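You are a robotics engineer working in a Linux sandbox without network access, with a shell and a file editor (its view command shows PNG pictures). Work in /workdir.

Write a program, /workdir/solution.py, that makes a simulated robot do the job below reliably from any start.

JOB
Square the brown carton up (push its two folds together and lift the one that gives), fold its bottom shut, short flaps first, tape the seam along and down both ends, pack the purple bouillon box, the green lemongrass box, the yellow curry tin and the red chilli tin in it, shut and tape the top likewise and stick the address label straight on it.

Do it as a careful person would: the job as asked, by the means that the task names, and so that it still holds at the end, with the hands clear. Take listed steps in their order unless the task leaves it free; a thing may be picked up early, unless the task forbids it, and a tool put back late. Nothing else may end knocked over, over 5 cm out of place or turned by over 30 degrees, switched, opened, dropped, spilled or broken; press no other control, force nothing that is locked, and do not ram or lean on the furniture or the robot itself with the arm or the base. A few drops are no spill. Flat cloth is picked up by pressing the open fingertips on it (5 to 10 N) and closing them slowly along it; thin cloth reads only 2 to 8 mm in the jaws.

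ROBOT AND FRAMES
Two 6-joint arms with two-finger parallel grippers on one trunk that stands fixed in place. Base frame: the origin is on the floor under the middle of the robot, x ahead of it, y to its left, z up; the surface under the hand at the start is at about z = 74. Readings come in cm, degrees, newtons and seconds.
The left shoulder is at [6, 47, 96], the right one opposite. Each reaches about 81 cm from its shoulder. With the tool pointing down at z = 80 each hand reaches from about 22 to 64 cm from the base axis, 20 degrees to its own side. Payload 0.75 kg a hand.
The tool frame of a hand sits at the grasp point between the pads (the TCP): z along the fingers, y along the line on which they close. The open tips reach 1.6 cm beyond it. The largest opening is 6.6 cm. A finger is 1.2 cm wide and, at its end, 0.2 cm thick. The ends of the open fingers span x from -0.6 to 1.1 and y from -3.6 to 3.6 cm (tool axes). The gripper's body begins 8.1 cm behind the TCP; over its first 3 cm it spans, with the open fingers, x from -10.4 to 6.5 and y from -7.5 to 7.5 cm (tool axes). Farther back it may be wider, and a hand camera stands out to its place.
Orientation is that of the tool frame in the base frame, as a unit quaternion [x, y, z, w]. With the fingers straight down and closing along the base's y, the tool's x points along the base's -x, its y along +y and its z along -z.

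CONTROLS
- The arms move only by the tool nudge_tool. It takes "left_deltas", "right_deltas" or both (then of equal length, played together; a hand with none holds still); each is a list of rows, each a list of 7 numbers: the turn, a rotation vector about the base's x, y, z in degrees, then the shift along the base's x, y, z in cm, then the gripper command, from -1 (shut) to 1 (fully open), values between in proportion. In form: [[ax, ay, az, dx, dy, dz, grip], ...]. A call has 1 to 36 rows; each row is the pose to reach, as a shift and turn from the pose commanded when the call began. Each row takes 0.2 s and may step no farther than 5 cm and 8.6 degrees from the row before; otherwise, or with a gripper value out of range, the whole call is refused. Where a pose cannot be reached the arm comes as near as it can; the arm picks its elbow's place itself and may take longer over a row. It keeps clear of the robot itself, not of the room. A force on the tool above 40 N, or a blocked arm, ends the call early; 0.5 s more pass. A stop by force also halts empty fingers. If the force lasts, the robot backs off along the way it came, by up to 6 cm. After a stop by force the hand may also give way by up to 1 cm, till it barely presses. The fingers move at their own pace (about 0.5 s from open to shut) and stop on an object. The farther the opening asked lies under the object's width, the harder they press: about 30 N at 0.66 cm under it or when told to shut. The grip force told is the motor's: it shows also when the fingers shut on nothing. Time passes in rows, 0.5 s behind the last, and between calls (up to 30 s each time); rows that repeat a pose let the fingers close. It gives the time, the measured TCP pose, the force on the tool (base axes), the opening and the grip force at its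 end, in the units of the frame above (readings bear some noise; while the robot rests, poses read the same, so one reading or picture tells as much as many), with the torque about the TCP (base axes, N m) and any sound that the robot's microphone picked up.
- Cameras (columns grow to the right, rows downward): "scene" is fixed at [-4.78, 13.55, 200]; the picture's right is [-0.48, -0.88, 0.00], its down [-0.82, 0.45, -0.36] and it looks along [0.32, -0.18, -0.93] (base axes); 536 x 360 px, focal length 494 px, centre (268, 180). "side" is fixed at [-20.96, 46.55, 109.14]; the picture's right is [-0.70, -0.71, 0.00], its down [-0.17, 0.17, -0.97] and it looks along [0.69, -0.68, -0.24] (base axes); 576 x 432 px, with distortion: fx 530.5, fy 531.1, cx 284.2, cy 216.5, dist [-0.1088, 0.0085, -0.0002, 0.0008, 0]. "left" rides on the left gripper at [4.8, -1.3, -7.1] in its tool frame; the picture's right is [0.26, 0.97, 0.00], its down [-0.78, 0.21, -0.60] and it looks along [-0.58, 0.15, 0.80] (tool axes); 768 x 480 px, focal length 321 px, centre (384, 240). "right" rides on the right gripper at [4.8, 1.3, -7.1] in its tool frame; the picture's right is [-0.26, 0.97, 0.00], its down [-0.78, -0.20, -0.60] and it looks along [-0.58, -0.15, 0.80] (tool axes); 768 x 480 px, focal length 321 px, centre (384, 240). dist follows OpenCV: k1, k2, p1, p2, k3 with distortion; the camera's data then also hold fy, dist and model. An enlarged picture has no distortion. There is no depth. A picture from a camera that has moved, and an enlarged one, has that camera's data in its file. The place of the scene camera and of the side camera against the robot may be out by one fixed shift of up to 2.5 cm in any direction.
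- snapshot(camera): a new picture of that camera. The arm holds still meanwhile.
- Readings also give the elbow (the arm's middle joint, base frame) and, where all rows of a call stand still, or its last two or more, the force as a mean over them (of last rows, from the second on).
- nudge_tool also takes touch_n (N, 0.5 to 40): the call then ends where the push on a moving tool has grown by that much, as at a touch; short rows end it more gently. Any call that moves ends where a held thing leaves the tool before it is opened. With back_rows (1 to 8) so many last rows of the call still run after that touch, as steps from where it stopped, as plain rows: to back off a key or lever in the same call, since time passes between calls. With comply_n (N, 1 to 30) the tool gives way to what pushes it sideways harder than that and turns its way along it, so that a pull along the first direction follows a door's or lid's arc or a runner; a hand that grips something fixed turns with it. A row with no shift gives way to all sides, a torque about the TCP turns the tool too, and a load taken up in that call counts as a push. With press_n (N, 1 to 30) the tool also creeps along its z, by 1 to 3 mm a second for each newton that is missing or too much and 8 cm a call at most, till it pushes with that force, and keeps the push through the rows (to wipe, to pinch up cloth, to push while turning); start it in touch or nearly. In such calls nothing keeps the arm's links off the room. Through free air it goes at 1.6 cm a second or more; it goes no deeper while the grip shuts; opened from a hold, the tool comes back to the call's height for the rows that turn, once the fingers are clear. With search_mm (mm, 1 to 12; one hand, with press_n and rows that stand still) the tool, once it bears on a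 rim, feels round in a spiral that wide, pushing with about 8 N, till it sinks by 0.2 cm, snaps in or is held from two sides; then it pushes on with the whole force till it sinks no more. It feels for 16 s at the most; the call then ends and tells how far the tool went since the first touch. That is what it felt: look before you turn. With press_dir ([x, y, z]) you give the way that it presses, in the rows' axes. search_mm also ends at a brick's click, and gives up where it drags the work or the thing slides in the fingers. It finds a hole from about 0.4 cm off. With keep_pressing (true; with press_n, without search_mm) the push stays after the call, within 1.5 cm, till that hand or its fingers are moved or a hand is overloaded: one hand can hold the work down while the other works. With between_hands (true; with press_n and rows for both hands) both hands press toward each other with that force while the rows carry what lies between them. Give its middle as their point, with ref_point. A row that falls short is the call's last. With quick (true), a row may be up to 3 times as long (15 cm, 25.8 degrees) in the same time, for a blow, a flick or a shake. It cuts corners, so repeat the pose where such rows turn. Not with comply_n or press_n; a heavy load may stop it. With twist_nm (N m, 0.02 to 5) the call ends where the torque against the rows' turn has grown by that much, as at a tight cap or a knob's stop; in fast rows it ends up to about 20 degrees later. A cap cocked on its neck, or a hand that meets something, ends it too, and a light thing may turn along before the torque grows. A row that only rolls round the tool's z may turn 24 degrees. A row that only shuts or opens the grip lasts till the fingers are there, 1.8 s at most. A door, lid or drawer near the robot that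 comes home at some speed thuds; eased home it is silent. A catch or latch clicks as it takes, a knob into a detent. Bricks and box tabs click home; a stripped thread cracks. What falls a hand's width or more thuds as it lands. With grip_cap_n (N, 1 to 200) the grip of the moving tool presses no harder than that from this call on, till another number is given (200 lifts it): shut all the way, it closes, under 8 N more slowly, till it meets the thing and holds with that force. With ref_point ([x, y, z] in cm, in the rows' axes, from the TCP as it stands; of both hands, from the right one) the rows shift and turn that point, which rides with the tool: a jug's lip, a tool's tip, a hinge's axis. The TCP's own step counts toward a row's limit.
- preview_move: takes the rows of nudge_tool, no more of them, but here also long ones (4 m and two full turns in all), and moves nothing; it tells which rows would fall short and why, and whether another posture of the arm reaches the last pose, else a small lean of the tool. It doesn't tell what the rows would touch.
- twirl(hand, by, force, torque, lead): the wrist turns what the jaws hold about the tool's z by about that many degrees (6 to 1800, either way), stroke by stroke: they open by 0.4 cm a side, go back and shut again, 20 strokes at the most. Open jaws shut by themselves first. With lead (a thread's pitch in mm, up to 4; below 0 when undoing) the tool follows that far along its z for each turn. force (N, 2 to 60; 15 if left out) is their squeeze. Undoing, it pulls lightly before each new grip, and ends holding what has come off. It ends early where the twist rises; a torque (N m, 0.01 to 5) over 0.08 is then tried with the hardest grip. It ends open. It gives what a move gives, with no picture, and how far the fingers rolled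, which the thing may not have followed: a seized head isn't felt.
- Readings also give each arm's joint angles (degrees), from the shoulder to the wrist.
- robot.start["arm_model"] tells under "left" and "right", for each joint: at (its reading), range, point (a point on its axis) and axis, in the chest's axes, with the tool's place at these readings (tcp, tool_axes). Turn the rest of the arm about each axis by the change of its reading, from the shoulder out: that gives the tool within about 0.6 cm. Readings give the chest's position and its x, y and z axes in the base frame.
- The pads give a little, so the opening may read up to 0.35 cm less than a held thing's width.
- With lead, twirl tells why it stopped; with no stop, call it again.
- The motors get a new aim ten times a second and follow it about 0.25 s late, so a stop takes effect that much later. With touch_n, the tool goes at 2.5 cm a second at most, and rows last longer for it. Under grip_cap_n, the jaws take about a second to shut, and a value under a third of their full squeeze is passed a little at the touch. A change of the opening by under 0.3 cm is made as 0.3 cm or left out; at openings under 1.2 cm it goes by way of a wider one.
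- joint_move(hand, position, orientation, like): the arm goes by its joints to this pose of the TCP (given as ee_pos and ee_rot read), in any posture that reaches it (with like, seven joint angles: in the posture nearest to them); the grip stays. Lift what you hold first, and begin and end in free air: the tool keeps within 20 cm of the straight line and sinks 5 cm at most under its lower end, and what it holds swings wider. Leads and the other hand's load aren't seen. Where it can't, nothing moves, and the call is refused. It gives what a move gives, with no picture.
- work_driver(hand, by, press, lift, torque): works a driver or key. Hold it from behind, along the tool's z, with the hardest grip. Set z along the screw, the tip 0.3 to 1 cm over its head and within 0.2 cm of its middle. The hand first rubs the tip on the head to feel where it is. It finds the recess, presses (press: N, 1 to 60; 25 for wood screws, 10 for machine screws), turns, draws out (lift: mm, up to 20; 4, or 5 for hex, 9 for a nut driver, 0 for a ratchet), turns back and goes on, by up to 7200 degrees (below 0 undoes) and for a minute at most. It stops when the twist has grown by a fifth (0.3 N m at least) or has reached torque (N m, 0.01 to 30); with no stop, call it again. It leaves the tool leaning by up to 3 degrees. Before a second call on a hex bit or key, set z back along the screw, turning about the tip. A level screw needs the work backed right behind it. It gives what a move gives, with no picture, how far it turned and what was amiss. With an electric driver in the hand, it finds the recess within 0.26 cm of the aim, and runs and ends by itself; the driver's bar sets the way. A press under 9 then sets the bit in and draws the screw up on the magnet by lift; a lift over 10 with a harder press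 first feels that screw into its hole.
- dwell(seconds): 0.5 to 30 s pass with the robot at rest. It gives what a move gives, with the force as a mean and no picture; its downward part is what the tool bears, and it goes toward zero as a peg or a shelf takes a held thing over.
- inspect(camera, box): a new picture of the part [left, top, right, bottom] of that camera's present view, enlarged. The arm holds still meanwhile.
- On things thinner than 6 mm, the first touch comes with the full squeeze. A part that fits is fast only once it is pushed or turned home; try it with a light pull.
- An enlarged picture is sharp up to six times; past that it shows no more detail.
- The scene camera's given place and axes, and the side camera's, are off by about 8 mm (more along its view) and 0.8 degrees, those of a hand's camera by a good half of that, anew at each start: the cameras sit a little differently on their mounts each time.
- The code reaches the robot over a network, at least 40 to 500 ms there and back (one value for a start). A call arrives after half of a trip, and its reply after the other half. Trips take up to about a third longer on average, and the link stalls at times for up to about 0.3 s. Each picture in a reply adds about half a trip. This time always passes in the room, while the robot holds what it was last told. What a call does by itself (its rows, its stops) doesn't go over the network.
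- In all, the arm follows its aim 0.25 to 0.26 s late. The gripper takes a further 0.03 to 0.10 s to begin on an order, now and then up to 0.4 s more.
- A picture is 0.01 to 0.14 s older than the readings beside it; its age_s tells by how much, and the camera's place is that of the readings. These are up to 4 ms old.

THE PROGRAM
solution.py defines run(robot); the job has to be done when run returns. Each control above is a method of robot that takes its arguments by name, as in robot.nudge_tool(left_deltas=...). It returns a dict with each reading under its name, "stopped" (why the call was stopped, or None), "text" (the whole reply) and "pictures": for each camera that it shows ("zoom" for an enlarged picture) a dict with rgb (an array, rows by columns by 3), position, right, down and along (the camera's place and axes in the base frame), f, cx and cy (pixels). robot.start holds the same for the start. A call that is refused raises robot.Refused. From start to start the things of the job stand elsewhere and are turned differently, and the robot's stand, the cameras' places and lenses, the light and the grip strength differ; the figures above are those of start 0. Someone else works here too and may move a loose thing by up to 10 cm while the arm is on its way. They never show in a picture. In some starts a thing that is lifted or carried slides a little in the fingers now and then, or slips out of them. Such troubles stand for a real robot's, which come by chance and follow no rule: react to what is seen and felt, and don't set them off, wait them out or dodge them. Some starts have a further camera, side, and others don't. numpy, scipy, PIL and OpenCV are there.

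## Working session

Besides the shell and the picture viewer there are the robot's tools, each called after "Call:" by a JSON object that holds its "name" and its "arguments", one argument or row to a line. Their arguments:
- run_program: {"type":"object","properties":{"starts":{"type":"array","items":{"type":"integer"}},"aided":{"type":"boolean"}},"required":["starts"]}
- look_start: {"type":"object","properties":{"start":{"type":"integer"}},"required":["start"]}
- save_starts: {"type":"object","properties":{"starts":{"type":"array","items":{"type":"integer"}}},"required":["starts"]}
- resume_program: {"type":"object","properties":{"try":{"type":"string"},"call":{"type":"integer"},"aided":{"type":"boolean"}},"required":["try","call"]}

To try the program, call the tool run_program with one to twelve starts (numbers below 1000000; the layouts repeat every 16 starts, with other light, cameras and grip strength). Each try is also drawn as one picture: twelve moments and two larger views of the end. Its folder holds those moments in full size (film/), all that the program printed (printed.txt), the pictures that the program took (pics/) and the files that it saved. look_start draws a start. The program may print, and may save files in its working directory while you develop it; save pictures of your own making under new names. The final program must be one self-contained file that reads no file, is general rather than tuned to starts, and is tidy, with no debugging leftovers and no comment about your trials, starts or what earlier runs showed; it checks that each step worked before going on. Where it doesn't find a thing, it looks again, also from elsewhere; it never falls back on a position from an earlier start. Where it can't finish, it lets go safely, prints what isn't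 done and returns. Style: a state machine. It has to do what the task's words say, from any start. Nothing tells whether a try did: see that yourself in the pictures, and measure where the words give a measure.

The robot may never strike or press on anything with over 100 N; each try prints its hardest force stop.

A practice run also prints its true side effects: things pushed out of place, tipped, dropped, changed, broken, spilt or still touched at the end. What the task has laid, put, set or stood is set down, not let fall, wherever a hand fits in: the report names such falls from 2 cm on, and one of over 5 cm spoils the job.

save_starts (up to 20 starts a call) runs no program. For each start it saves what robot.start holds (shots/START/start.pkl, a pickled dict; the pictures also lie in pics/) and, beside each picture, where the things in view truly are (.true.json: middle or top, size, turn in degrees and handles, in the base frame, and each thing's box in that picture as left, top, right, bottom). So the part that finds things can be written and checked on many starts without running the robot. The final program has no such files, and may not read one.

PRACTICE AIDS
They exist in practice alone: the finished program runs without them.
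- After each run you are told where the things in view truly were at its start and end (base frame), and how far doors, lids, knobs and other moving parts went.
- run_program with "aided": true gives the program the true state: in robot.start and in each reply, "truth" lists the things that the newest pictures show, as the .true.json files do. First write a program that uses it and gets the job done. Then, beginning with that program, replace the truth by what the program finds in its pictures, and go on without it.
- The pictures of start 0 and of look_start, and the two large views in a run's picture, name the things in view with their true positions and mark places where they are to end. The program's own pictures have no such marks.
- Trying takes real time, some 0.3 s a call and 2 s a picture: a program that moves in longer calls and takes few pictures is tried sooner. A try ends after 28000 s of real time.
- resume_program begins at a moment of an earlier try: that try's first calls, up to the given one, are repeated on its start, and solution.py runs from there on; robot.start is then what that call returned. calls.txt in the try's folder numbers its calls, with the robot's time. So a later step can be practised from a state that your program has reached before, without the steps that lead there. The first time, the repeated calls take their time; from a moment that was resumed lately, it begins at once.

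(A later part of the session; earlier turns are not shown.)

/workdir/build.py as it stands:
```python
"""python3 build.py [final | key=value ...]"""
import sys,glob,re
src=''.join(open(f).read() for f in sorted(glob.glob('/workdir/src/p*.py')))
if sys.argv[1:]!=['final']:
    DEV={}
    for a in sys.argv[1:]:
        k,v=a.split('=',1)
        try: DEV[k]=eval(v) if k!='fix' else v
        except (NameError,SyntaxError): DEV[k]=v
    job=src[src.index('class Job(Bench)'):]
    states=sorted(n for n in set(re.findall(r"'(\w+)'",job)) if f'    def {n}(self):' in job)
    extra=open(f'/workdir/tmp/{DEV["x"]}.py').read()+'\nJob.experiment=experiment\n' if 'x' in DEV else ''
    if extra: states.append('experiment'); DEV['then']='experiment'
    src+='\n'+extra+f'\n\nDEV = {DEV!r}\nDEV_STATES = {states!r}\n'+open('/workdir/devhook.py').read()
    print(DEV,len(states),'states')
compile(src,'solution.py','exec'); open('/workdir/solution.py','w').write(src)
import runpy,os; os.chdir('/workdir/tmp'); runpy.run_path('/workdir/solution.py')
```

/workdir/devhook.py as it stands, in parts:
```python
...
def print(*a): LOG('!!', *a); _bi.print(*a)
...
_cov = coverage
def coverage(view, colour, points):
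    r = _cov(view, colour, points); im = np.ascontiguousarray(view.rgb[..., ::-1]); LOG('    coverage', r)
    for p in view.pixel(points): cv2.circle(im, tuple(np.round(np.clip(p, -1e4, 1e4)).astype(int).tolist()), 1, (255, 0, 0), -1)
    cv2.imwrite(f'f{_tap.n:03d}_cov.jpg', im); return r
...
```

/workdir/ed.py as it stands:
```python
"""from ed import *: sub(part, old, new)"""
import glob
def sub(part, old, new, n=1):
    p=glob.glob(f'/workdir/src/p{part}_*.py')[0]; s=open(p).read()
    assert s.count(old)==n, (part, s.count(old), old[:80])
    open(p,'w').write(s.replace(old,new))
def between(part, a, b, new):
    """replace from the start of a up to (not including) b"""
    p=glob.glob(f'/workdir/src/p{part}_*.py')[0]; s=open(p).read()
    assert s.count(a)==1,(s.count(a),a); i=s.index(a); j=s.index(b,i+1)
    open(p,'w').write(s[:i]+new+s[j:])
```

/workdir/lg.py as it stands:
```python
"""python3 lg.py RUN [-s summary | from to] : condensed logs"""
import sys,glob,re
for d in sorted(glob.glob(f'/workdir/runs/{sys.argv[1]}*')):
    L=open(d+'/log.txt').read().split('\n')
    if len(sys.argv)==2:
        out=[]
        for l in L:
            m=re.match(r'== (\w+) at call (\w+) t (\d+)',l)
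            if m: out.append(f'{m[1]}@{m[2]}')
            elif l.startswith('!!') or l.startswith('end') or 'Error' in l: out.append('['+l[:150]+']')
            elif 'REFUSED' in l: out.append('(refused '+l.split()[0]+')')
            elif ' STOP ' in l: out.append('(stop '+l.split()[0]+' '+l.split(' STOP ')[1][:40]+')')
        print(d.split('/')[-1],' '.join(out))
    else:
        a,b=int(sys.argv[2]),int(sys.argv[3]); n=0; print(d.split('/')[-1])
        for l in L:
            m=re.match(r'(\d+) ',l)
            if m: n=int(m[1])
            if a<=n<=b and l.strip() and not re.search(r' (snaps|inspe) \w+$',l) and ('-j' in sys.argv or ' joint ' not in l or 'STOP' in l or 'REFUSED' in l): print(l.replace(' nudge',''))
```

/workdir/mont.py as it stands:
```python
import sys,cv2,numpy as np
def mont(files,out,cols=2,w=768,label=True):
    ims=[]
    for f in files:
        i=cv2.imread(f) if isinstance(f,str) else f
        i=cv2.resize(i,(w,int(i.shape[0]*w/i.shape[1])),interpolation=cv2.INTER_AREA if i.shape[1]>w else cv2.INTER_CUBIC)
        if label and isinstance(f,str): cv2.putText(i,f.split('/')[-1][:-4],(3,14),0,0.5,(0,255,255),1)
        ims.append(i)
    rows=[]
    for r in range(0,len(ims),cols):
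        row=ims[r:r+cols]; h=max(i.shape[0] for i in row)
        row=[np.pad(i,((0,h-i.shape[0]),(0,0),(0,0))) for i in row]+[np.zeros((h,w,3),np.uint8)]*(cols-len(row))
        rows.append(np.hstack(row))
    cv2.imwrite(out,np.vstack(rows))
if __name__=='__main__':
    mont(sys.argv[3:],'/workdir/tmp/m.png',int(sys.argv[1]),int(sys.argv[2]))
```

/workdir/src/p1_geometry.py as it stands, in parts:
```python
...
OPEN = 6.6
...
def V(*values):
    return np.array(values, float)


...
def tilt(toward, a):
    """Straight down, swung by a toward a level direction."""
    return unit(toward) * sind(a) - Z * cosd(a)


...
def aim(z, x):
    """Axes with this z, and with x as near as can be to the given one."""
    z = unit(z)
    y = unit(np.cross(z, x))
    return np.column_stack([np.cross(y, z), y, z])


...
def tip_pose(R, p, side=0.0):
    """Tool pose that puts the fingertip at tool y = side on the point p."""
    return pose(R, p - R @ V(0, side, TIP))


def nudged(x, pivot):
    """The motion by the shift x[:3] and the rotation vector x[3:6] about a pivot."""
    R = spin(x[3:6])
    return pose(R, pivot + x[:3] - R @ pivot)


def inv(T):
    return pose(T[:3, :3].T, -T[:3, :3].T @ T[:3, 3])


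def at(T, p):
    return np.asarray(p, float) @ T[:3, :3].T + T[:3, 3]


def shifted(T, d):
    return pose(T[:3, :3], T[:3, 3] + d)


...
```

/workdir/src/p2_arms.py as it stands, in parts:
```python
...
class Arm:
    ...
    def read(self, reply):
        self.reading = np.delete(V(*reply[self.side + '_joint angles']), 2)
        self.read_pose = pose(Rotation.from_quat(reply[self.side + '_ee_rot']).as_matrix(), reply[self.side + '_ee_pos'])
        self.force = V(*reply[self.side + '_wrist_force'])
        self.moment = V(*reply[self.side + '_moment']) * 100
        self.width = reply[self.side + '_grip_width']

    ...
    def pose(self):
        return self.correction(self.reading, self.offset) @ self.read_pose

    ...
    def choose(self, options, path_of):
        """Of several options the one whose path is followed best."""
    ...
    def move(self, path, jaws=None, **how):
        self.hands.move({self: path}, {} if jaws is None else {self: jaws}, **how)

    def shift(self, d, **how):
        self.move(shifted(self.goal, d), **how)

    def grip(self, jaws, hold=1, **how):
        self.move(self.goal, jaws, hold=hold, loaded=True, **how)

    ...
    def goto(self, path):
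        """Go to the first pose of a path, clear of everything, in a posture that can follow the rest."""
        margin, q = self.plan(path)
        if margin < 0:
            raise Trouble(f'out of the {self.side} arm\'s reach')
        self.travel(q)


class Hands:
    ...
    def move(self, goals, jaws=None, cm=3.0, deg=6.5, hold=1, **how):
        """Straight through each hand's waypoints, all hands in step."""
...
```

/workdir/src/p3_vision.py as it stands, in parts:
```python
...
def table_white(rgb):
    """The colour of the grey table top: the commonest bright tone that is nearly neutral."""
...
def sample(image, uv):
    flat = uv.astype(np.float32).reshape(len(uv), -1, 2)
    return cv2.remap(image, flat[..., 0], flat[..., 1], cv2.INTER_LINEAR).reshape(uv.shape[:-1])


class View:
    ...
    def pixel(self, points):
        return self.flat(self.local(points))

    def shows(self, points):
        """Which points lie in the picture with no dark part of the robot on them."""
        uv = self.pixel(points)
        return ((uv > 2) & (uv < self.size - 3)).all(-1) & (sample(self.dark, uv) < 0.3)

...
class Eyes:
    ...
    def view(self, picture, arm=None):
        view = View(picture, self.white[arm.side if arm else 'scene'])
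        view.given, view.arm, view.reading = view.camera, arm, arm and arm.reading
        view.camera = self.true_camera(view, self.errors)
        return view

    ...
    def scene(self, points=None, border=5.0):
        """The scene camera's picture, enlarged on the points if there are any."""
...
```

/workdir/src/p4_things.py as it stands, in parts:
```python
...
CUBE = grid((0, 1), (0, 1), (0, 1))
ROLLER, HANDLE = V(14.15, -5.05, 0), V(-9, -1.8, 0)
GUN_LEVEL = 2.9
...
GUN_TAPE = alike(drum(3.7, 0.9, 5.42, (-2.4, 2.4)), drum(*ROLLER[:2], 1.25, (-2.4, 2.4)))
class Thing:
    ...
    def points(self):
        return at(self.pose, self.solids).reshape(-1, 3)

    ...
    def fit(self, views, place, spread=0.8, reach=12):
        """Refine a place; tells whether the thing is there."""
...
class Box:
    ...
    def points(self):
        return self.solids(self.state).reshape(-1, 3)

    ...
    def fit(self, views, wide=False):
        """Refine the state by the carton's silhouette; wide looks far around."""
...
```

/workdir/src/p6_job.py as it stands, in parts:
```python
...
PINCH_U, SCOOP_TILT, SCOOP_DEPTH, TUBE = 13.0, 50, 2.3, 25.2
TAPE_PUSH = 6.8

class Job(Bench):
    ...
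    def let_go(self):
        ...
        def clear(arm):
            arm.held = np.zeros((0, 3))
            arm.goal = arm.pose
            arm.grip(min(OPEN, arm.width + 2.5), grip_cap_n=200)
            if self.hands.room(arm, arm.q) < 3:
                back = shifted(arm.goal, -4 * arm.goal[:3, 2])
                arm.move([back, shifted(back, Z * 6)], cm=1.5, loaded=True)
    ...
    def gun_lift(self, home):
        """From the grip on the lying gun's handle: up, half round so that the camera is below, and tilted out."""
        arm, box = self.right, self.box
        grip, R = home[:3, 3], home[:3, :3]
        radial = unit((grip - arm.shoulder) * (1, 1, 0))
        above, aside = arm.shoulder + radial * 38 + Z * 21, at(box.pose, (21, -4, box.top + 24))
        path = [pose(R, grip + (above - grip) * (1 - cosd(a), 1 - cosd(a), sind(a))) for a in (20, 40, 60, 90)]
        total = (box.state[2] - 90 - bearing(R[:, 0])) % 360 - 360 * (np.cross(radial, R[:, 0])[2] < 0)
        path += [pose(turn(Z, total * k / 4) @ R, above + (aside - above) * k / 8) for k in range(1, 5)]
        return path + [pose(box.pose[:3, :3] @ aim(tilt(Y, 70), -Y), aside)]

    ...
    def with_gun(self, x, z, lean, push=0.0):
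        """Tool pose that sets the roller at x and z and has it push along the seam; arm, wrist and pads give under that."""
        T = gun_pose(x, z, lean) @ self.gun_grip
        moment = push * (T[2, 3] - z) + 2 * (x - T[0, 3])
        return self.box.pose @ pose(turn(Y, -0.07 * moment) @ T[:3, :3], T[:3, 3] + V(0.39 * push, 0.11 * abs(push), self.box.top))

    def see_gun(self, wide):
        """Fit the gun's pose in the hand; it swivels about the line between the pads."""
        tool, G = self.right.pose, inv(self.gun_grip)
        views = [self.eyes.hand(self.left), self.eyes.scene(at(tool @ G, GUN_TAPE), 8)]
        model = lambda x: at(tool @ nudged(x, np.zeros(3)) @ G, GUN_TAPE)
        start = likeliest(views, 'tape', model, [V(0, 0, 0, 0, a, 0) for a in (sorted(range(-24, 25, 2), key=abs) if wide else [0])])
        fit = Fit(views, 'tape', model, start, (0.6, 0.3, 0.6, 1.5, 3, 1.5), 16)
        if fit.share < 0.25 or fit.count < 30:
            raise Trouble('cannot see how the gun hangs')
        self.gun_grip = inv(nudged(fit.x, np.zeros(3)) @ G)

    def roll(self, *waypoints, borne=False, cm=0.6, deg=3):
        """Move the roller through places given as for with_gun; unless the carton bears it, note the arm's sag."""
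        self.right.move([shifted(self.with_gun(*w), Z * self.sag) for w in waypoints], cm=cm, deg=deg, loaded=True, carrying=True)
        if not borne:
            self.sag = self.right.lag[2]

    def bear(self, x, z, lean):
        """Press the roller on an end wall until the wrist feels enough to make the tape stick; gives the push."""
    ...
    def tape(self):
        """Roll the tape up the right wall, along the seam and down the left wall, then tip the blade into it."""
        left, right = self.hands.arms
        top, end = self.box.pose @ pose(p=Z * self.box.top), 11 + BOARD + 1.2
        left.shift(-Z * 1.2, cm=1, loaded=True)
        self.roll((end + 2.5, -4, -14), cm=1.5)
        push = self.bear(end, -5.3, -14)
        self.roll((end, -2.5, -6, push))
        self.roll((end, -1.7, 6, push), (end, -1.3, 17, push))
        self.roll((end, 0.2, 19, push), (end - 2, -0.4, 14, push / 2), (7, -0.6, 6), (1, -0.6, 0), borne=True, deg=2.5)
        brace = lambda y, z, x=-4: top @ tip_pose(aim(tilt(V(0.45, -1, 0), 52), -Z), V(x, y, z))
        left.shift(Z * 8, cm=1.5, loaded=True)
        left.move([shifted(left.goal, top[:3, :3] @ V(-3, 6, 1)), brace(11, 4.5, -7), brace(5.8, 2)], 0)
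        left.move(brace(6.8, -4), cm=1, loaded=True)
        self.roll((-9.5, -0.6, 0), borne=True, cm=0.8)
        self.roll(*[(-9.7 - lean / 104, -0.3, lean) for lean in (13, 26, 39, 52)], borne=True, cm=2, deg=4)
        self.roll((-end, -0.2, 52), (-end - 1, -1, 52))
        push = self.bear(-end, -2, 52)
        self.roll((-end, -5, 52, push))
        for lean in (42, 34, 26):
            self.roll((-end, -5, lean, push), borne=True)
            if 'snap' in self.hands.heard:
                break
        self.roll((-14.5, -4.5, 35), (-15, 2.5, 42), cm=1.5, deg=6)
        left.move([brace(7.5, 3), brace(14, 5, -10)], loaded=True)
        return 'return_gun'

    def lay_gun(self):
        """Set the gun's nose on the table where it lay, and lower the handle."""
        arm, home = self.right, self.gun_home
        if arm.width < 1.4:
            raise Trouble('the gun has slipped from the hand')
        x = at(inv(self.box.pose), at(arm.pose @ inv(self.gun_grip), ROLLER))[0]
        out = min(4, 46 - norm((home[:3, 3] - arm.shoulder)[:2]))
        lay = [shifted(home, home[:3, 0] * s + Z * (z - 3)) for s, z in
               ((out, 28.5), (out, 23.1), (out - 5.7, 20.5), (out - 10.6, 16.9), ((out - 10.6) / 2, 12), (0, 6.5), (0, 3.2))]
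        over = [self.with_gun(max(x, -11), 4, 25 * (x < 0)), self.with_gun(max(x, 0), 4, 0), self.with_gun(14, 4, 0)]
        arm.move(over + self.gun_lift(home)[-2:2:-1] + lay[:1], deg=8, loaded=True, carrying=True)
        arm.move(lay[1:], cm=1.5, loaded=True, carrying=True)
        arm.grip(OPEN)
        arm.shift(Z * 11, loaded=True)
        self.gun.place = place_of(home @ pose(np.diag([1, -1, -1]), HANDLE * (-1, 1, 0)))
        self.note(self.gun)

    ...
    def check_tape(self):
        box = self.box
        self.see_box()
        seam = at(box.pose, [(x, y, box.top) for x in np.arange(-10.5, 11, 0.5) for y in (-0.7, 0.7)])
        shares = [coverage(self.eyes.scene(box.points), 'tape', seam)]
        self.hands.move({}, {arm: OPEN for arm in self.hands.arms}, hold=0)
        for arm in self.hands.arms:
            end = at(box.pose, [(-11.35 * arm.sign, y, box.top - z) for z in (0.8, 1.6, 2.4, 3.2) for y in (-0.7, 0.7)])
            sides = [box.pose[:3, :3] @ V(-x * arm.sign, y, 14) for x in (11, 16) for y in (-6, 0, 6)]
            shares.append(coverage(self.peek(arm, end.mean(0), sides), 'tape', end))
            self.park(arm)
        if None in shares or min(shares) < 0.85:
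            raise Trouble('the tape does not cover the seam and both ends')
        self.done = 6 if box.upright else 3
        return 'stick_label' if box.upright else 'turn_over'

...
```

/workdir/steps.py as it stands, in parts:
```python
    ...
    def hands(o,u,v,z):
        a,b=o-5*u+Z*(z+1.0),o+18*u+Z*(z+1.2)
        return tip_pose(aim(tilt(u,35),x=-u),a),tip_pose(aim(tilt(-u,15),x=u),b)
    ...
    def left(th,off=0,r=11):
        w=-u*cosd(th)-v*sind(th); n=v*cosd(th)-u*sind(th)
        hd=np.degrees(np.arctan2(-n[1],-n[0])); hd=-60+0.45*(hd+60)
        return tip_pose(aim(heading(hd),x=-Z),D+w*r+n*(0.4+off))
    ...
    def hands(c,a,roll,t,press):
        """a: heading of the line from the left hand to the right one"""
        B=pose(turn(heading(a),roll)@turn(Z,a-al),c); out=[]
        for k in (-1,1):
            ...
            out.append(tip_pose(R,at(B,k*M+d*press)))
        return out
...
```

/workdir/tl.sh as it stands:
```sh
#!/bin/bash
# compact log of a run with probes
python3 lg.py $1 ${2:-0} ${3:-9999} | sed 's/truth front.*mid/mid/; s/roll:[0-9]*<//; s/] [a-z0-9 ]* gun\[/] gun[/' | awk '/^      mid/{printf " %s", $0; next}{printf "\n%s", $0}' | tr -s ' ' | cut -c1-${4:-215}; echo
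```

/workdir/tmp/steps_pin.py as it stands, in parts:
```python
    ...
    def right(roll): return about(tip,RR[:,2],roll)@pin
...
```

View /workdir/tmp/m.png

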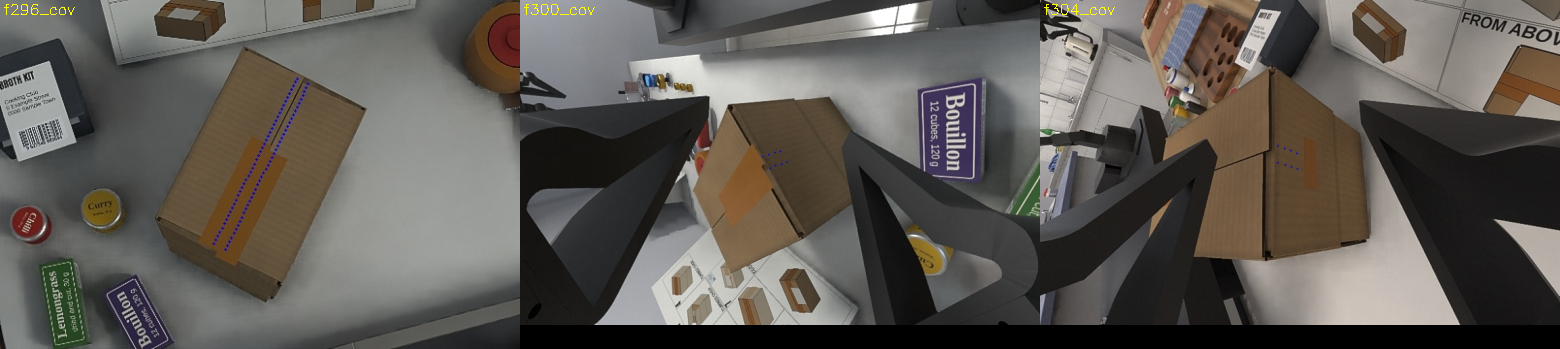

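```bash
cd /workdir
python3 - <<'EOF'
from ed import *
sub(4,"V(-9, -1.8, 0)","V(-5.6, -1.8, 0)")
sub(6,"TAPE_PUSH = 6.8","TAPE_PUSH = 8.5")
sub(6,"+ 2 * (x - T[0, 3])","+ 1.6 * (x - T[0, 3])")
sub(6,"""((out, 28.5), (out, 23.1), (out - 5.7, 20.5), (out - 10.6, 16.9), ((out - 10.6) / 2, 12), (0, 6.5), (0, 3.2))]""",
"""((out, 26), (out, 19.5), (out - 3.4, 16.3), (out - 6.5, 12), ((out - 6.5) / 2, 7.3), (0, 3.2))]""")
sub(6,"aim(tilt(Y, 70), -Y), aside)]","aim(tilt(Y, 55), -Y), aside)]")
sub(6,"at(box.pose, (21, -4, box.top + 24))","at(box.pose, (21, -3, box.top + 22))")
between(6,"        self.roll((end + 2.5, -4, -14)","        brace = lambda",'''        self.roll((end + 2.5, -4, -30), cm=1.5)
        push = self.bear(end, -5.3, -30)
        self.roll((end, -2, -30, push))
        self.roll((end, 0.3, -30, push), (end - 0.5, 2.5, -15), (10, 2.2, 5), borne=True, deg=4)
        self.roll((10, -1, 5), (1, -1, 5), borne=True)
''')
between(6,"        self.roll((-9.5, -0.6, 0)","        left.move([brace(7.5, 3)",'''        self.roll((-10.2, -1, 8), (-10.2, 1.8, 8), borne=True)
        self.roll((-end - 0.5, 1.8, 58), (-end - 1, -0.5, 58), cm=2, deg=5)
        push = self.bear(-end, -1.7, 58)
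        self.roll((-end, -5, 58, push))
        for lean in (40, 32, 24):
            self.roll((-end, -5, lean, push * 0.7), borne=True)
            if 'snap' in self.hands.heard:
                break
        self.roll((-14.5, -4.5, 35), (-15, 2.5, 42), cm=1.5, deg=6)
''')
EOF
python3 build.py src=078_start17 call=232 state=fetch_gun stop=turn_over troubles=0 "probe=('tape',)"
```

```text
{'src': '078_start17', 'call': 232, 'state': 'fetch_gun', 'stop': 'turn_over', 'troubles': 0, 'probe': ('tape',)} 18 states
```

Call:
{"name": "resume_program", "arguments": {
  "try": "078_start17",
  "call": 232,
  "aided": true
}}

```text
start 17: the program ran to its end; ended at 427 s after 82 calls; force stops 0; side effects: none; picture: runs/086_start17/film.png
truly, at the start (base frame, cm): brown carton middle [32.6, -17.5, 74.2], turned -98.0 degrees; purple bouillon box middle [30.4, 2.6, 75.6], turned 13.0 degrees; brown carton inside top [28.1, -16.8, 81.8], turned -98.0 degrees; green lemongrass box middle [33.7, 12.2, 75.7], turned -3.0 degrees; yellow curry tin middle [43.0, 2.7, 75.9], turned -91.0 degrees; red chilli tin middle [45.0, 14.2, 75.8], turned 139.0 degrees; address label middle [57.8, 9.5, 81.5], turned -85.0 degrees; blue toothpick holder middle [26.2, 28.5, 76.9], turned -90.0 degrees; black pepper shaker middle [33.4, 31.5, 76.8], turned -90.0 degrees; brown carton left wall middle [33.0, -14.0, 74.8], turned to 2.0 degrees (shut 90.0, open 0.0); brown carton left bottom flap middle [24.6, -12.8, 74.8], turned to 0.0 degrees (shut 90.0, open 0.0); brown carton left top flap middle [41.4, -15.1, 74.8], turned to 0.0 degrees (shut 90.0, open 0.0); brown carton front bottom flap middle [23.7, -16.2, 74.2], turned to 0.0 degrees (shut 90.0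, open 0.0); brown carton front top flap middle [41.4, -18.7, 74.2], turned to 0.0 degrees (shut 90.0, open 0.0); brown carton back wall middle [30.5, -32.3, 75.1], turned to 178.0 degrees (shut 90.0, open 0.0); small sherry glass middle [26.2, 35.5, 76.8], turned -90.0 degrees
truly, at the end (base frame, cm): brown carton middle [42.0, -23.2, 86.6], turned -25.0 degrees; purple bouillon box middle [29.6, 3.5, 75.6], turned 15.0 degrees; brown carton inside top [45.2, -16.2, 91.1], turned -25.0 degrees; green lemongrass box middle [33.7, 12.2, 75.7], turned -3.0 degrees; yellow curry tin middle [44.4, 4.6, 75.9], turned -91.0 degrees; red chilli tin middle [45.0, 14.2, 75.8], turned 139.0 degrees; address label middle [57.8, 9.5, 81.5], turned -85.0 degrees; wooden leg middle [36.1, -68.2, 78.0], turned -90.0 degrees; wooden leg middle [36.1, -73.8, 78.0], turned -90.0 degrees; wooden leg middle [36.1, -79.4, 78.0], turned -90.0 degrees; thumb nut middle [29.1, -66.3, 74.6], turned -90.0 degrees; thumb nut middle [29.1, -71.9, 74.6], turned -90.0 degrees; wooden leg middle [36.1, -85.0, 78.0], turned -90.0 degrees; thumb nut middle [29.1, -77.5, 74.6], turned -90.0 degrees; green dip pot middle [26.2, 52.2, 75.8], turned -90.0 degrees; steel drip dish middle [49.6, -68.5, 75.0], turned -90.0 degrees
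truly, parts that move: brown carton left wall turns from 90 (shut) to 0 (open) degrees: 2 at the start, 2 to 87.5 on the way, 87.5 at the end; brown carton left bottom flap turns from 90 (shut) to 0 (open) degrees: 0 at the start, 0 to 90.9 on the way, 90.5 at the end; brown carton left top flap turns from 90 (shut) to 0 (open) degrees: 0 at the start, -1.2 to 0 on the way, -1.1 at the end; brown carton front bottom flap turns from 90 (shut) to 0 (open) degrees: 0 at the start, 0 to 90.4 on the way, 90.3 at the end; brown carton front top flap turns from 90 (shut) to 0 (open) degrees: 0 at the start, 0 to 3 on the way, 0.5 at the end; brown carton back wall turns from 90 (shut) to 0 (open) degrees: 178 at the start, 92.5 to 178 on the way, 92.5 at the end; brown carton back bottom flap turns from 90 (shut) to 0 (open) degrees: 90.3 at the start, 90.3 to 90.4 on the way, 90.4 at the end; brown carton right bottom flap turns from 90 (shut) to 0 (open) degrees: 93.7 at the start, 93.6 to 93.8 on the way, 93.6 at the end
check_tape the tape does not cover the seam and both ends
```

```bash
cd /workdir && ./tl.sh 086_start17; python3 mont.py 3 520 runs/086_start17/f*_cov.jpg
```

```text
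086_start17
resumed /workdir/runs/078_start17/job_300.4_fetch_gun.pkl [0.1 0. 0.1]
== fetch_gun at call 232 t 0 cpu 0
 fit 234_001 red share 0.89 n 119 x[47.1 -54.6 -6.1] sd 0.05 | tin [45.0, 14.2, 75.8] 139.0 t0
235 303s fetch_gun:1587 R1 tip[32.4 -69.2 104.3] lag[0.1 -0.1 0.2] a0 F[-0 -0 -0] w6.60
 fit 237_002 red share 0.97 n 90 x[47.1 -54.4 -6. ] sd 0.10 | tin [45.0, 14.2, 75.8] 139.0 t0 | gun [47.6, -54.4, 76.9] -6.0 t0
238 308s fetch_gun:1590 R7 tip[41.4 -55.5 75.3] lag[-0 -0.1 0.1] a0 F[0 -0 4] w6.60
239 310s fetch_gun:1591 R2 tip[41.3 -55.6 75.3] lag[0 -0.1 0.1] a1 F[3 -0 3] w2.23
240 317s fetch_gun:1596 R36 tip[46.7 -48.1 114.2] lag[0 0 0.2] a0 F[-4 0 -6] w2.16
241 322s fetch_gun:1596 R19 tip[55.4 -30.6 112.1] lag[0 -0 1] a2 F[11 -0 -1] w2.16
242 324s fetch_gun:1599 R6 tip[59 -29.6 112 ] lag[-0.2 0.2 0.8] a1 F[-10 -2 -8] w2.16
 fit 244_003 tape share 0.57 n 116 x[0.6 -0.5 0.5 0.4 -5. 2. ] sd 0.15 roll [60. -31.7 102.8] roller [55.1 -26.3 93.2] | gun [59.6, -30.9, 106.7] 101.0 t95
245 325s fetch_gun:1599 R5 tip[58.7 -29.3 112.7] lag[-0.2 0.3 0.7] a1 F[-11 -2 -11] w2.16
 fit 247_004 tape share 0.63 n 127 x[0.1 -0.2 -0. -1.8 -0.9 -1.2] sd 0.14 roll [59.6 -32. 103.6] roller [54. -27.6 93.9] | gun [59.1, -31.0, 107.6] 141.0 t90
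== tape at call 245 t 325 cpu 1
248 327s tape:1645 L3 tip[36.9 -12.9 92.3] lag[-0.4 0.8 -4.7] a5 F[-2 4 25] w4.49 mid[ 40.9 -15.4 86.6] gun[24.1 0.4 15.5]
250 330s tape:1646 R10 tip[62.1 -32.2 103.2] lag[-0.1 0.4 0.9] a1 F[-3 1 -4] w2.16 M[-13 -11 9] mid[ 40.9 -15.4 86.6] gun[26.4 0.2 6. ]
252 331s tape:1647 R3 tip[60.8 -31.2 101.5] lag[-0 0.3 1.5] a2 F[19 0 -1] w2.16 M[-16 -11 20] mid[ 40.9 -15.4 86.6] gun[24.6 0.1 4.2]
254 333s tape:1647 R7 tip[59.5 -31 102.2] lag[-1.5 3.7 1.5] a5 F[22 -5 -3] w2.37 M[-12 -160 0] | heard: rip mid[ 40.9 -15.3 86.6] gun[23.7 -0.4 4.7]
 felt 9.085078892923825 push 8.5 lag [-3.5 1.9 1.5]
256 336s tape:1648 R7 tip[59.4 -30.7 105.6] lag[-1.4 3.4 1.4] a5 F[-5 -6 -8] w2.37 M[8 -149 -8] | heard: rip mid[ 40.9 -15.3 86.6] gun[23.6 -0.2 8. ]
258 342s tape:1649 R30 tip[49.7 -21.6 114 ] lag[-0 0 1] a2 F[10 5 1] w2.16 M[-11 29 3] | heard: rip mid[ 40.7 -15.1 86.6] gun[13.3 0.3 16.9]
260 347s tape:1650 R22 tip[43 -16.3 112.8] lag[-0.1 0.5 -0.9] a1 F[6 4 8] w2.16 M[-28 7 6] | heard: rip, rip mid[ 40.7 -15.1 86.6] gun[ 4.8 0.1 15.7]
262 349s tape:1652 L7 tip[36.5 -12 95.3] lag[0 0 0.2] a0 F[0 -2 -4] w4.49 mid[ 40.7 -15.1 86.6] gun[ 4.8 0.1 15.7]
264 354s tape:1653 L17 tip[40.9 -8.7 93.8] lag[0.2 -0.1 0.2] a1 F[-8 8 -0] w0.00 mid[ 40.7 -15.1 86.6] gun[ 4.8 0.1 15.7]
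266 356s tape:1654 L8 tip[42 -8.9 92.5] lag[-0.2 0.9 -4.4] a5 F[3 -2 24] w0.00 mid[ 40.7 -15.1 86.6] gun[ 4.7 -0. 15.7]
268 362s tape:1655 R27 tip[33.5 -8 114 ] lag[0 0.1 0.6] a1 F[-4 -6 -10] w2.16 M[29 10 6] | heard: rip, rip, rip, rip mid[ 40.7 -15.1 86.6] gun[-7.6 -0. 17. ]
270 366s tape:1656 R14 tip[19.7 3.5 104.4] lag[-0 0.2 0.9] a1 F[-0 -1 -2] w2.16 M[-12 36 -16] mid[ 40.7 -15.1 86.6] gun[-22.6 -0.1 11.2]
272 367s tape:1657 R3 tip[19.4 3.6 103.2] lag[0.3 0.2 0.4] a1 F[-1 1 2] w2.16 M[-15 3 -25] mid[ 40.7 -15.1 86.6] gun[-22.9 -0.2 10.2]
274 369s tape:1657 R7 tip[20.3 2.9 102.8] lag[3.3 -1.1 0.4] a4 F[-9 15 -2] w2.23 M[-17 77 -28] | heard: rip mid[ 41.6 -15.7 86.6] gun[-21.8 -0.3 10. ]
 felt 5.777486601310165 push 8.5 lag [3.2 1.3 0.4]
276 370s tape:1657 R2 tip[20.4 2.8 102.9] lag[3.6 -1.2 0.4] a5 F[-10 16 -1] w2.28 M[-23 79 -33] mid[ 41.6 -15.7 86.6] gun[-21.7 -0.3 10. ]
 felt 5.821945364182292 push 9.5 lag [3.5 1.4 0.4]
278 371s tape:1657 R2 tip[20.5 2.8 103 ] lag[3.8 -1.4 0.3] a5 F[-11 16 -1] w2.30 M[-11 83 -29] mid[ 41.7 -15.7 86.6] gun[-21.7 -0.2 10. ]
 felt 6.17181197136511 push 10.5 lag [3.8 1.4 0.3]
280 373s tape:1658 R7 tip[21.8 2.5 100.3] lag[2.9 -1.2 -0.4] a4 F[-9 8 4] w2.19 M[8 -1 -28] mid[ 43.8 -17.2 86.6] gun[-20.6 0. 8.2]
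282 376s tape:1660 R10 tip[24.2 0.4 104.7] lag[2.8 -1.4 -1.5] a5 F[-8 12 10] w2.19 M[5 -73 -19] mid[ 43.9 -17.4 86.6] gun[-17.5 -0. 11.4]
284 378s tape:1660 R6 tip[25.8 -0.9 106.7] lag[3.1 -1.7 -2.2] a6 F[-9 11 13] w2.19 M[-4 -53 -22] mid[ 43.9 -17.4 86.6] gun[-15.7 0. 12.7]
286 380s tape:1660 R6 tip[27.7 -2.5 108.4] lag[3.1 -1.7 -3 ] a7 F[-8 8 17] w2.19 M[4 -31 -12] mid[ 43.8 -17.5 86.6] gun[-13.6 0. 13.7]
288 383s tape:1663 R12 tip[21.3 2.3 109.2] lag[0.3 -0.1 0.8] a2 F[1 -10 -7] w2.21 M[7 49 15] mid[ 43.5 -17.9 86.7] gun[-21.5 -0.7 14.8]
290 385s tape:1664 L8 tip[41.9 1.7 97 ] lag[-0.1 -0.3 0 ] a1 F[8 -6 -1] w0.00 | heard: snap mid[ 45.5 -16.4 86.6] gun[-21.4 -0.7 14.8]
== return_gun at call 290 t 385 cpu 1
293 396s lay_gun:1677<return_gun:1687 R36 tip[46.4 -48.8 114.1] lag[-0.1 0 0.4] a1 F[13 -1 3] w2.16
294 402s lay_gun:1677<return_gun:1687 R26 tip[45 -55.8 98.3] lag[0.4 0 0.1] a1 F[-1 -0 -1] w2.16
295 406s lay_gun:1678<return_gun:1687 R21 tip[41.2 -55.7 75.7] lag[0.2 0 -0.1] a0 F[-6 1 2] w2.16
296 408s lay_gun:1679<return_gun:1687 R2 tip[41.4 -55.6 75.7] lag[0 -0 -0.1] a0 F[-5 2 2] w6.60
297 409s lay_gun:1680<return_gun:1687 R5 tip[41.3 -55.7 86.7] lag[0.1 0 -0.1] a1 F[0 -0 -4] w6.60
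 fit 300_005 red share 0.91 n 122 x[47. -54.3 -2.4] sd 0.05 | tin [45.0, 14.2, 75.8] 139.0 t0
== check_tape at call 298 t 412 cpu 1
 fit 301_006 card share 0.85 n 217 x[45. -16.8 -24.5 87.2 94.7 84.9 92.4 90.3 3.5 -2.3 -0.5 -0.1] sd 0.04
 truth front[42. -23.2 86.6] yaw -25.0 tilt 90 
 coverage 1.0
303 414s check_tape:1697 L1 tip[32.7 68.9 104.8] lag[0.2 0.1 -0.1] a0 F[2 2 0] w6.60 R1 tip[32.3 -69.4 104.5] lag[0 -0 -0.1] a0 F[3 -3 1] w6.60 M[-13 -16 -1]
 coverage 0.625
 coverage 0.375
 check_tape:1704
 truth front[ 42. -23.2 86.6] yaw -25.0 tilt 90 
!! check_tape the tape does not cover the seam and both ends
stopped
end t 426 cpu 2
```

View /workdir/tmp/m.png

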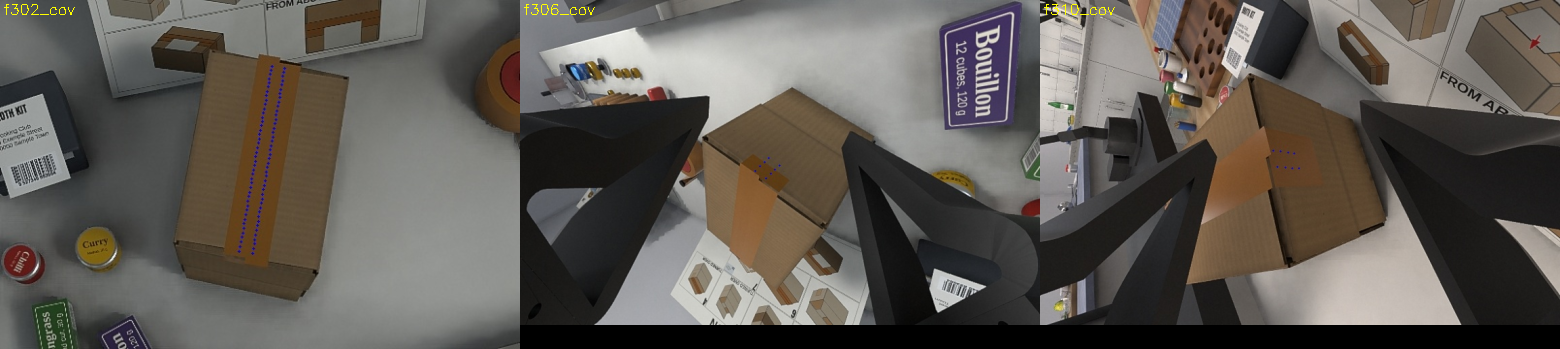

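```bash
cd /workdir && sed -n 1,75p src/p3_vision.py; grep -n -A14 "^def coverage" src/p3_vision.py; cat lib.py | head -30
```

```text
# -------------------------------------------------------------------- vision

# Colours in the plane of log(R/G) and log(G/B): direction, spread and full strength.
HUES = dict(card=(58, 20, 0.38), tape=(62, 12, 0.8), yellow=(80, 11, 0.9), green=(125, 25, 0.45),
            red=(8, 20, 0.8), purple=(-64, 28, 0.35))


def table_white(rgb):
    """The colour of the grey table top: the commonest bright tone that is nearly neutral."""
    p = cv2.blur(rgb, (3, 3))[::3, ::3].reshape(-1, 3) + 1.0
    p = p[p.mean(1) >= np.median(p.mean(1))]
    chroma, middle, white = np.log(p[:, :2] / p[:, 1:]), np.zeros(2), np.median(p, 0)
    for radius in (0.35, 0.2, 0.1, 0.06):
        near = np.linalg.norm(chroma - middle, axis=1) < radius
        if near.sum() > 20:
            middle, white = np.median(chroma[near], 0), np.median(p[near], 0)
    return white


def sample(image, uv):
    flat = uv.astype(np.float32).reshape(len(uv), -1, 2)
    return cv2.remap(image, flat[..., 0], flat[..., 1], cv2.INTER_LINEAR).reshape(uv.shape[:-1])


class View:
    """A picture and its camera; colours are taken relative to the table."""

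    def __init__(self, picture, white):
        self.rgb, self.f, self.centre = picture['rgb'], picture['f'], V(picture['cx'], picture['cy']) - 0.5
        self.camera = pose(np.column_stack([picture[k] for k in ('right', 'down', 'along')]), picture['position'])
        self.size = V(*self.rgb.shape[1::-1])
        p = (cv2.GaussianBlur(self.rgb.astype(np.float32), (0, 0), 0.7) / white + 0.03).astype(np.float32)
        a, b = np.log(p[..., 0] / p[..., 1]), np.log(p[..., 1] / p[..., 2])
        self.light, self.hue, self.chroma = p.mean(2), np.degrees(np.arctan2(b, a)), np.hypot(a, b)
        self.dark = self.shade(0.45)

    def shade(self, level):
        return ((self.light < level) & (self.chroma < 0.15) | (self.light < 0.09)).astype(np.float32)

    def hidden(self, colour):
        """Where the dark robot may hide a colour; small things have deep shadows that must not count."""
        return self.dark * 0 if colour == 'paper' else self.dark if colour == 'card' else self.shade(0.22)

    def tint(self, colour):
        """How strongly each pixel shows a colour, from 0 to 1."""
        if colour == 'paper':
            return np.clip((self.light - 0.45) / 0.7, 0, 1) * (self.chroma < 0.2)
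        hue, spread, full = HUES[colour]
        strength = np.clip(self.chroma / full * 2 - 1.2, 0, 0.8) / 0.8 if colour == 'tape' else np.clip(self.chroma / full, 0, 1)
        tint = strength * np.clip(2 - np.abs(wrap(self.hue - hue)) / spread, 0, 1)
        return cv2.morphologyEx(tint, cv2.MORPH_CLOSE, np.ones((5, 5), np.uint8)) if colour in ('purple', 'green') else tint

    def local(self, points):
        return at(inv(self.camera), points)

    def flat(self, points):
        return self.centre + self.f * points[..., :2] / np.maximum(points[..., 2:], 1e-3)

    def pixel(self, points):
        return self.flat(self.local(points))

    def shows(self, points):
        """Which points lie in the picture with no dark part of the robot on them."""
        uv = self.pixel(points)
        return ((uv > 2) & (uv < self.size - 3)).all(-1) & (sample(self.dark, uv) < 0.3)

    def outlines(self, solids):
        """Per convex solid (camera frame): its outline's pixels, and its corners as blends of the solid's."""
        out = {}
        for k, P in enumerate(solids):
            front, eye = P[:, 2] > 0.5, np.eye(len(P))
            W = [eye[i] for i in np.flatnonzero(front)]
            W += [eye[i] + (eye[j] - eye[i]) * (P[i, 2] - 0.5) / (P[i, 2] - P[j, 2])
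204:def coverage(view, colour, points):
205-    """The share of the visible points that show a colour; None if too few are visible."""
206-    seen = view.shows(points)
207-    return float(np.mean(sample(view.tint(colour), view.pixel(points[seen])) > 0.4)) if seen.mean() > 0.7 else None
208-
209-
210-class Eyes:
211-    """The cameras. errors holds what calibration finds: the scene camera's shift and turn, then for each arm
212-    its joint offsets and its camera's shift and turn on the mount, then the flat carton's x, y and yaw."""
213-
214-    def __init__(self, hands):
215-        self.hands, pictures = hands, hands.robot.start['pictures']
216-        self.white = {name: table_white(pictures[name]['rgb']) for name in ('scene', 'left', 'right')}
217-        self.forget()
218-        self.overview = self.view(pictures['scene'])
"""exec the parts into one namespace: from lib import *"""
import glob,os,sys,pickle,json,time
for _f in sorted(glob.glob('/workdir/src/p*.py')): exec(compile(open(_f).read(),_f,'exec'),globals())
np.set_printoptions(precision=2,suppress=True,linewidth=170)
def load_pic(path):
    p=json.load(open(path.replace('.png','.json'))); p={k:(np.array(v,float) if isinstance(v,list) else v) for k,v in p.items()}
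    p['rgb']=cv2.imread(path)[...,::-1].copy(); return p
def drawn(view,solids,colour=None):
    im=np.ascontiguousarray(view.rgb[...,::-1]); S=view.local(np.array(solids))
    for uv,W in view.outlines(S).values(): cv2.polylines(im,[np.round(uv*8).astype(np.int32)],True,(255,200,0),1,cv2.LINE_AA,3)
    r=colour and view.rim(S)
    if r:
        st=np.maximum(r[4],.9); f,g,h=find_edges(view.tint(colour),view.hidden(colour),r[2],r[3]*st[:,None],5); hit=g&(np.abs(f*st/r[4])<2.5)
        for p,a,b in zip(r[2],hit,h):
            if a or not b: cv2.circle(im,tuple(np.round(p).astype(int).tolist()),2,(0,255,0) if a else (0,0,255),-1)
    return im
```

```bash
cd /workdir && cat > tmp/t13.py <<'EOF'
import sys; sys.path.insert(0,'/workdir')
from lib import *
for run in ('084','085','086'):
  for f in sorted(glob.glob(f'/workdir/runs/{run}_start17/f*_cov.jpg')):
    im=cv2.imread(f)[...,::-1].astype(np.float32)
    blue=(im[...,2]>150)&(im[...,0]<90)&(im[...,1]<90)&(im[...,2]-im[...,1]>110)
    ys,xs=np.nonzero(blue)
    c=np.array([np.median(xs),np.median(ys)]).astype(int)
    p=im/180+.03; ch=np.hypot(np.log(p[...,0]/p[...,1]),np.log(p[...,1]/p[...,2])); ch=cv2.medianBlur(ch,5)
    print(run,f[-12:-8],c,'row',ch[c[1],c[0]-60:c[0]+61:10].round(2),'\n            col',ch[c[1]-60:c[1]+61:10,c[0]].round(2))
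EOF
python3 tmp/t13.py
```

```text
numpy/_core/fromnumeric.py:3860: RuntimeWarning: Mean of empty slice.
  return _methods._mean(a, axis=axis, dtype=dtype,
numpy/_core/_methods.py:144: RuntimeWarning: invalid value encountered in scalar divide
  ret = ret.dtype.type(ret / rcount)
/workdir/tmp/t13.py:8: RuntimeWarning: invalid value encountered in cast
  c=np.array([np.median(xs),np.median(ys)]).astype(int)
/workdir/tmp/t13.py:10: RuntimeWarning: overflow encountered in scalar subtract
  print(run,f[-12:-8],c,'row',ch[c[1],c[0]-60:c[0]+61:10].round(2),'\n            col',ch[c[1]-60:c[1]+61:10,c[0]].round(2))
Traceback (most recent call last):
  File "/workdir/tmp/t13.py", line 10, in <module>
    print(run,f[-12:-8],c,'row',ch[c[1],c[0]-60:c[0]+61:10].round(2),'\n            col',ch[c[1]-60:c[1]+61:10,c[0]].round(2))
                                ~~^^^^^^^^^^^^^^^^^^^^^^^^^
IndexError: index -9223372036854775808 is out of bounds for axis 0 with size 360
```

```bash
cd /workdir && ls runs/086_start17/pics | tail -8; cat > tmp/t13.py <<'EOF'
import sys; sys.path.insert(0,'/workdir')
from lib import *
out=[]
for run in ('084','086'):
  fs=sorted(glob.glob(f'/workdir/runs/{run}_start17/pics/*.png'))
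  for f in [f for f in fs if 'zoom' not in f and 'scene' not in f][-4:-2]:
    rgb=cv2.imread(f)[...,::-1]; p=cv2.GaussianBlur(rgb.astype(np.float32),(0,0),.7)/table_white(rgb)+.03
    ch=np.hypot(np.log(p[...,0]/p[...,1]),np.log(p[...,1]/p[...,2])); print(f,table_white(rgb))
    im=cv2.applyColorMap(np.clip(ch*255,0,255).astype(np.uint8),cv2.COLORMAP_NIPY_SPECTRAL if hasattr(cv2,'COLORMAP_NIPY_SPECTRAL') else cv2.COLORMAP_JET)[120:400,200:560]
    for k in range(11): im[:14,k*30:k*30+30]=cv2.applyColorMap(np.full((1,1),min(255,k*25.5),np.uint8),cv2.COLORMAP_JET)[0,0]
    out.append(im)
cv2.imwrite('/workdir/tmp/m.png',np.hstack(out))
EOF
python3 tmp/t13.py
```

```text
352_right.json
352_right.png
354_zoom.json
354_zoom.png
355_left.json
355_left.png
356_right.json
356_right.png
/workdir/runs/084_start17/pics/350_left.png [144. 145. 146.]
/workdir/runs/084_start17/pics/354_right.png [169. 163. 158.]
/workdir/runs/086_start17/pics/348_left.png [159. 160. 160.]
/workdir/runs/086_start17/pics/352_right.png [160. 155. 150.]
```

View /workdir/tmp/m.png

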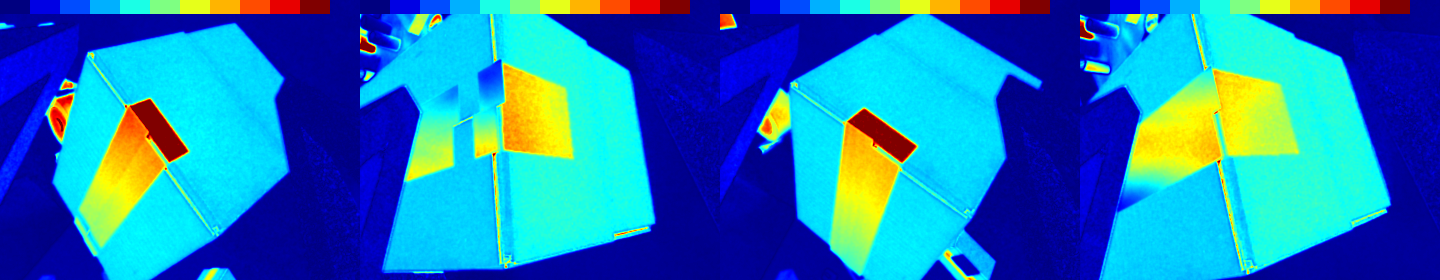

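```bash
cd /workdir && python3 - <<'EOF'
from ed import *
between(3,"def coverage(","class Eyes",'''def coverage(view, points, aside):
    """The share of the points that are browner or glossier than the card on both sides; None if too few are visible."""
    seen = points[view.shows(points) & view.shows(points + aside) & view.shows(points - aside)]
    if len(seen) < 0.7 * len(points):
        return None
    more = lambda image: np.minimum(*[sample(image, view.pixel(seen)) - sample(image, view.pixel(seen + d)) for d in (aside, -aside)])
    return float(np.mean((more(view.chroma) > 0.08) | (more(np.log(view.light)) > 0.2)))


''')
sub(6,"-0.07 * moment","-0.06 * moment")
sub(6,"0.11 * abs(push)","0.14 * abs(push)")
between(6,"        brace = lambda y, z","        return 'return_gun'",'''        brace = lambda camera, y, z: top @ fingertip_over(camera, V(-4, y, z))
        way = lambda camera: [brace(camera, 11, 7), brace(camera, 8, 2.5), brace(camera, 5.3, 1.2), brace(camera, 5.8, -3.3)]
        left.move([shifted(left.goal, Z * 8), shifted(left.goal, top[:3, :3] @ V(-4, 6, 11))], OPEN, cm=1.5, loaded=True)
        camera = left.choose((1, -1), way)
        left.goto(way(camera))
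        left.move(way(camera)[1:], cm=1.2, loaded=True)
        self.roll((-10.2, -1, 8), (-10.2, 1.8, 8), borne=True)
        self.roll((-end - 0.5, 1.8, 58), (-end - 1, -0.8, 58), cm=2, deg=5)
        self.roll((-end, -0.8, 58, 7), (-end - 1, -1, 58), borne=True, cm=0.8)
        push = self.bear(-end, -2.4, 58)
        self.roll((-end, -5.3, 58, push))
        for lean in (40, 32, 24):
            self.roll((-end, -5.3, lean, push / 2), borne=True)
            if 'snap' in self.hands.heard:
                break
        self.roll((-14.5, -4.5, 35), (-15, 2.5, 42), cm=1.5, deg=6)
        left.move(way(camera)[2::-1], loaded=True)
''')
sub(6,"        brace = lambda camera, y, z: top @ fingertip_over(camera, V(-4, y, z))\n",
"""        brace = lambda camera, y, z: top @ tip_pose(aim(tilt(V(0.45, -1, 0), 52), camera * V(1, 0.45, 0)), V(-4, y, z), -camera * OPEN / 2)
""")
sub(6,"        self.gun_grip = inv(nudged(fit.x, np.zeros(3)) @ G)\n","""        self.gun_grip = inv(nudged(fit.x, np.zeros(3)) @ G)
        self.right.held = at(inv(self.gun_grip), GUN_TAPE.reshape(-1, 3)[::3])
""")
sub(6,"""        arm.grip(OPEN)
        arm.shift(Z * 11, loaded=True)
""","""        arm.held = np.zeros((0, 3))
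        arm.grip(OPEN)
        arm.shift(Z * 11, loaded=True)
""")
sub(6,"shares = [coverage(self.eyes.scene(box.points), 'tape', seam)]","aside = box.pose[:3, 1] * 4.7\n        shares = [coverage(self.eyes.scene(box.points), seam, aside)]")
sub(6,"sides), 'tape', end))","sides), end, aside))")
s=open('devhook.py').read()
s=s.replace("def coverage(view, colour, points):\n    r = _cov(view, colour, points)","def coverage(view, points, aside):\n    r = _cov(view, points, aside)")
open('devhook.py','w').write(s)
EOF
python3 -c "
from lib import *
for c in (1,-1):
    R=aim(tilt(V(0.45, -1, 0), 52), c * V(1, 0.45, 0)); print(c, 'tool y', R[:,1], 'side', -c)
"
```

```text
1 tool y [ 0.25 -0.56  0.79] side -1
-1 tool y [-0.25  0.56 -0.79] side 1
```

```bash
cd /workdir && python3 - <<'EOF'
from ed import *
sub(6,"V(-4, y, z), -camera * OPEN / 2)","V(-4, y, z), camera * OPEN / 2)")
EOF
python3 build.py src=086_start17 call=245 state=tape stop=open_top troubles=0 "probe=('tape','turn_over')" "fix=job.right.held=at(inv(job.gun_grip), GUN_TAPE.reshape(-1, 3)[::3])"
```

```text
{'src': '086_start17', 'call': 245, 'state': 'tape', 'stop': 'open_top', 'troubles': 0, 'probe': ('tape', 'turn_over'), 'fix': 'job.right.held=at(inv(job.gun_grip), GUN_TAPE.reshape(-1, 3)[::3])'} 18 states
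```

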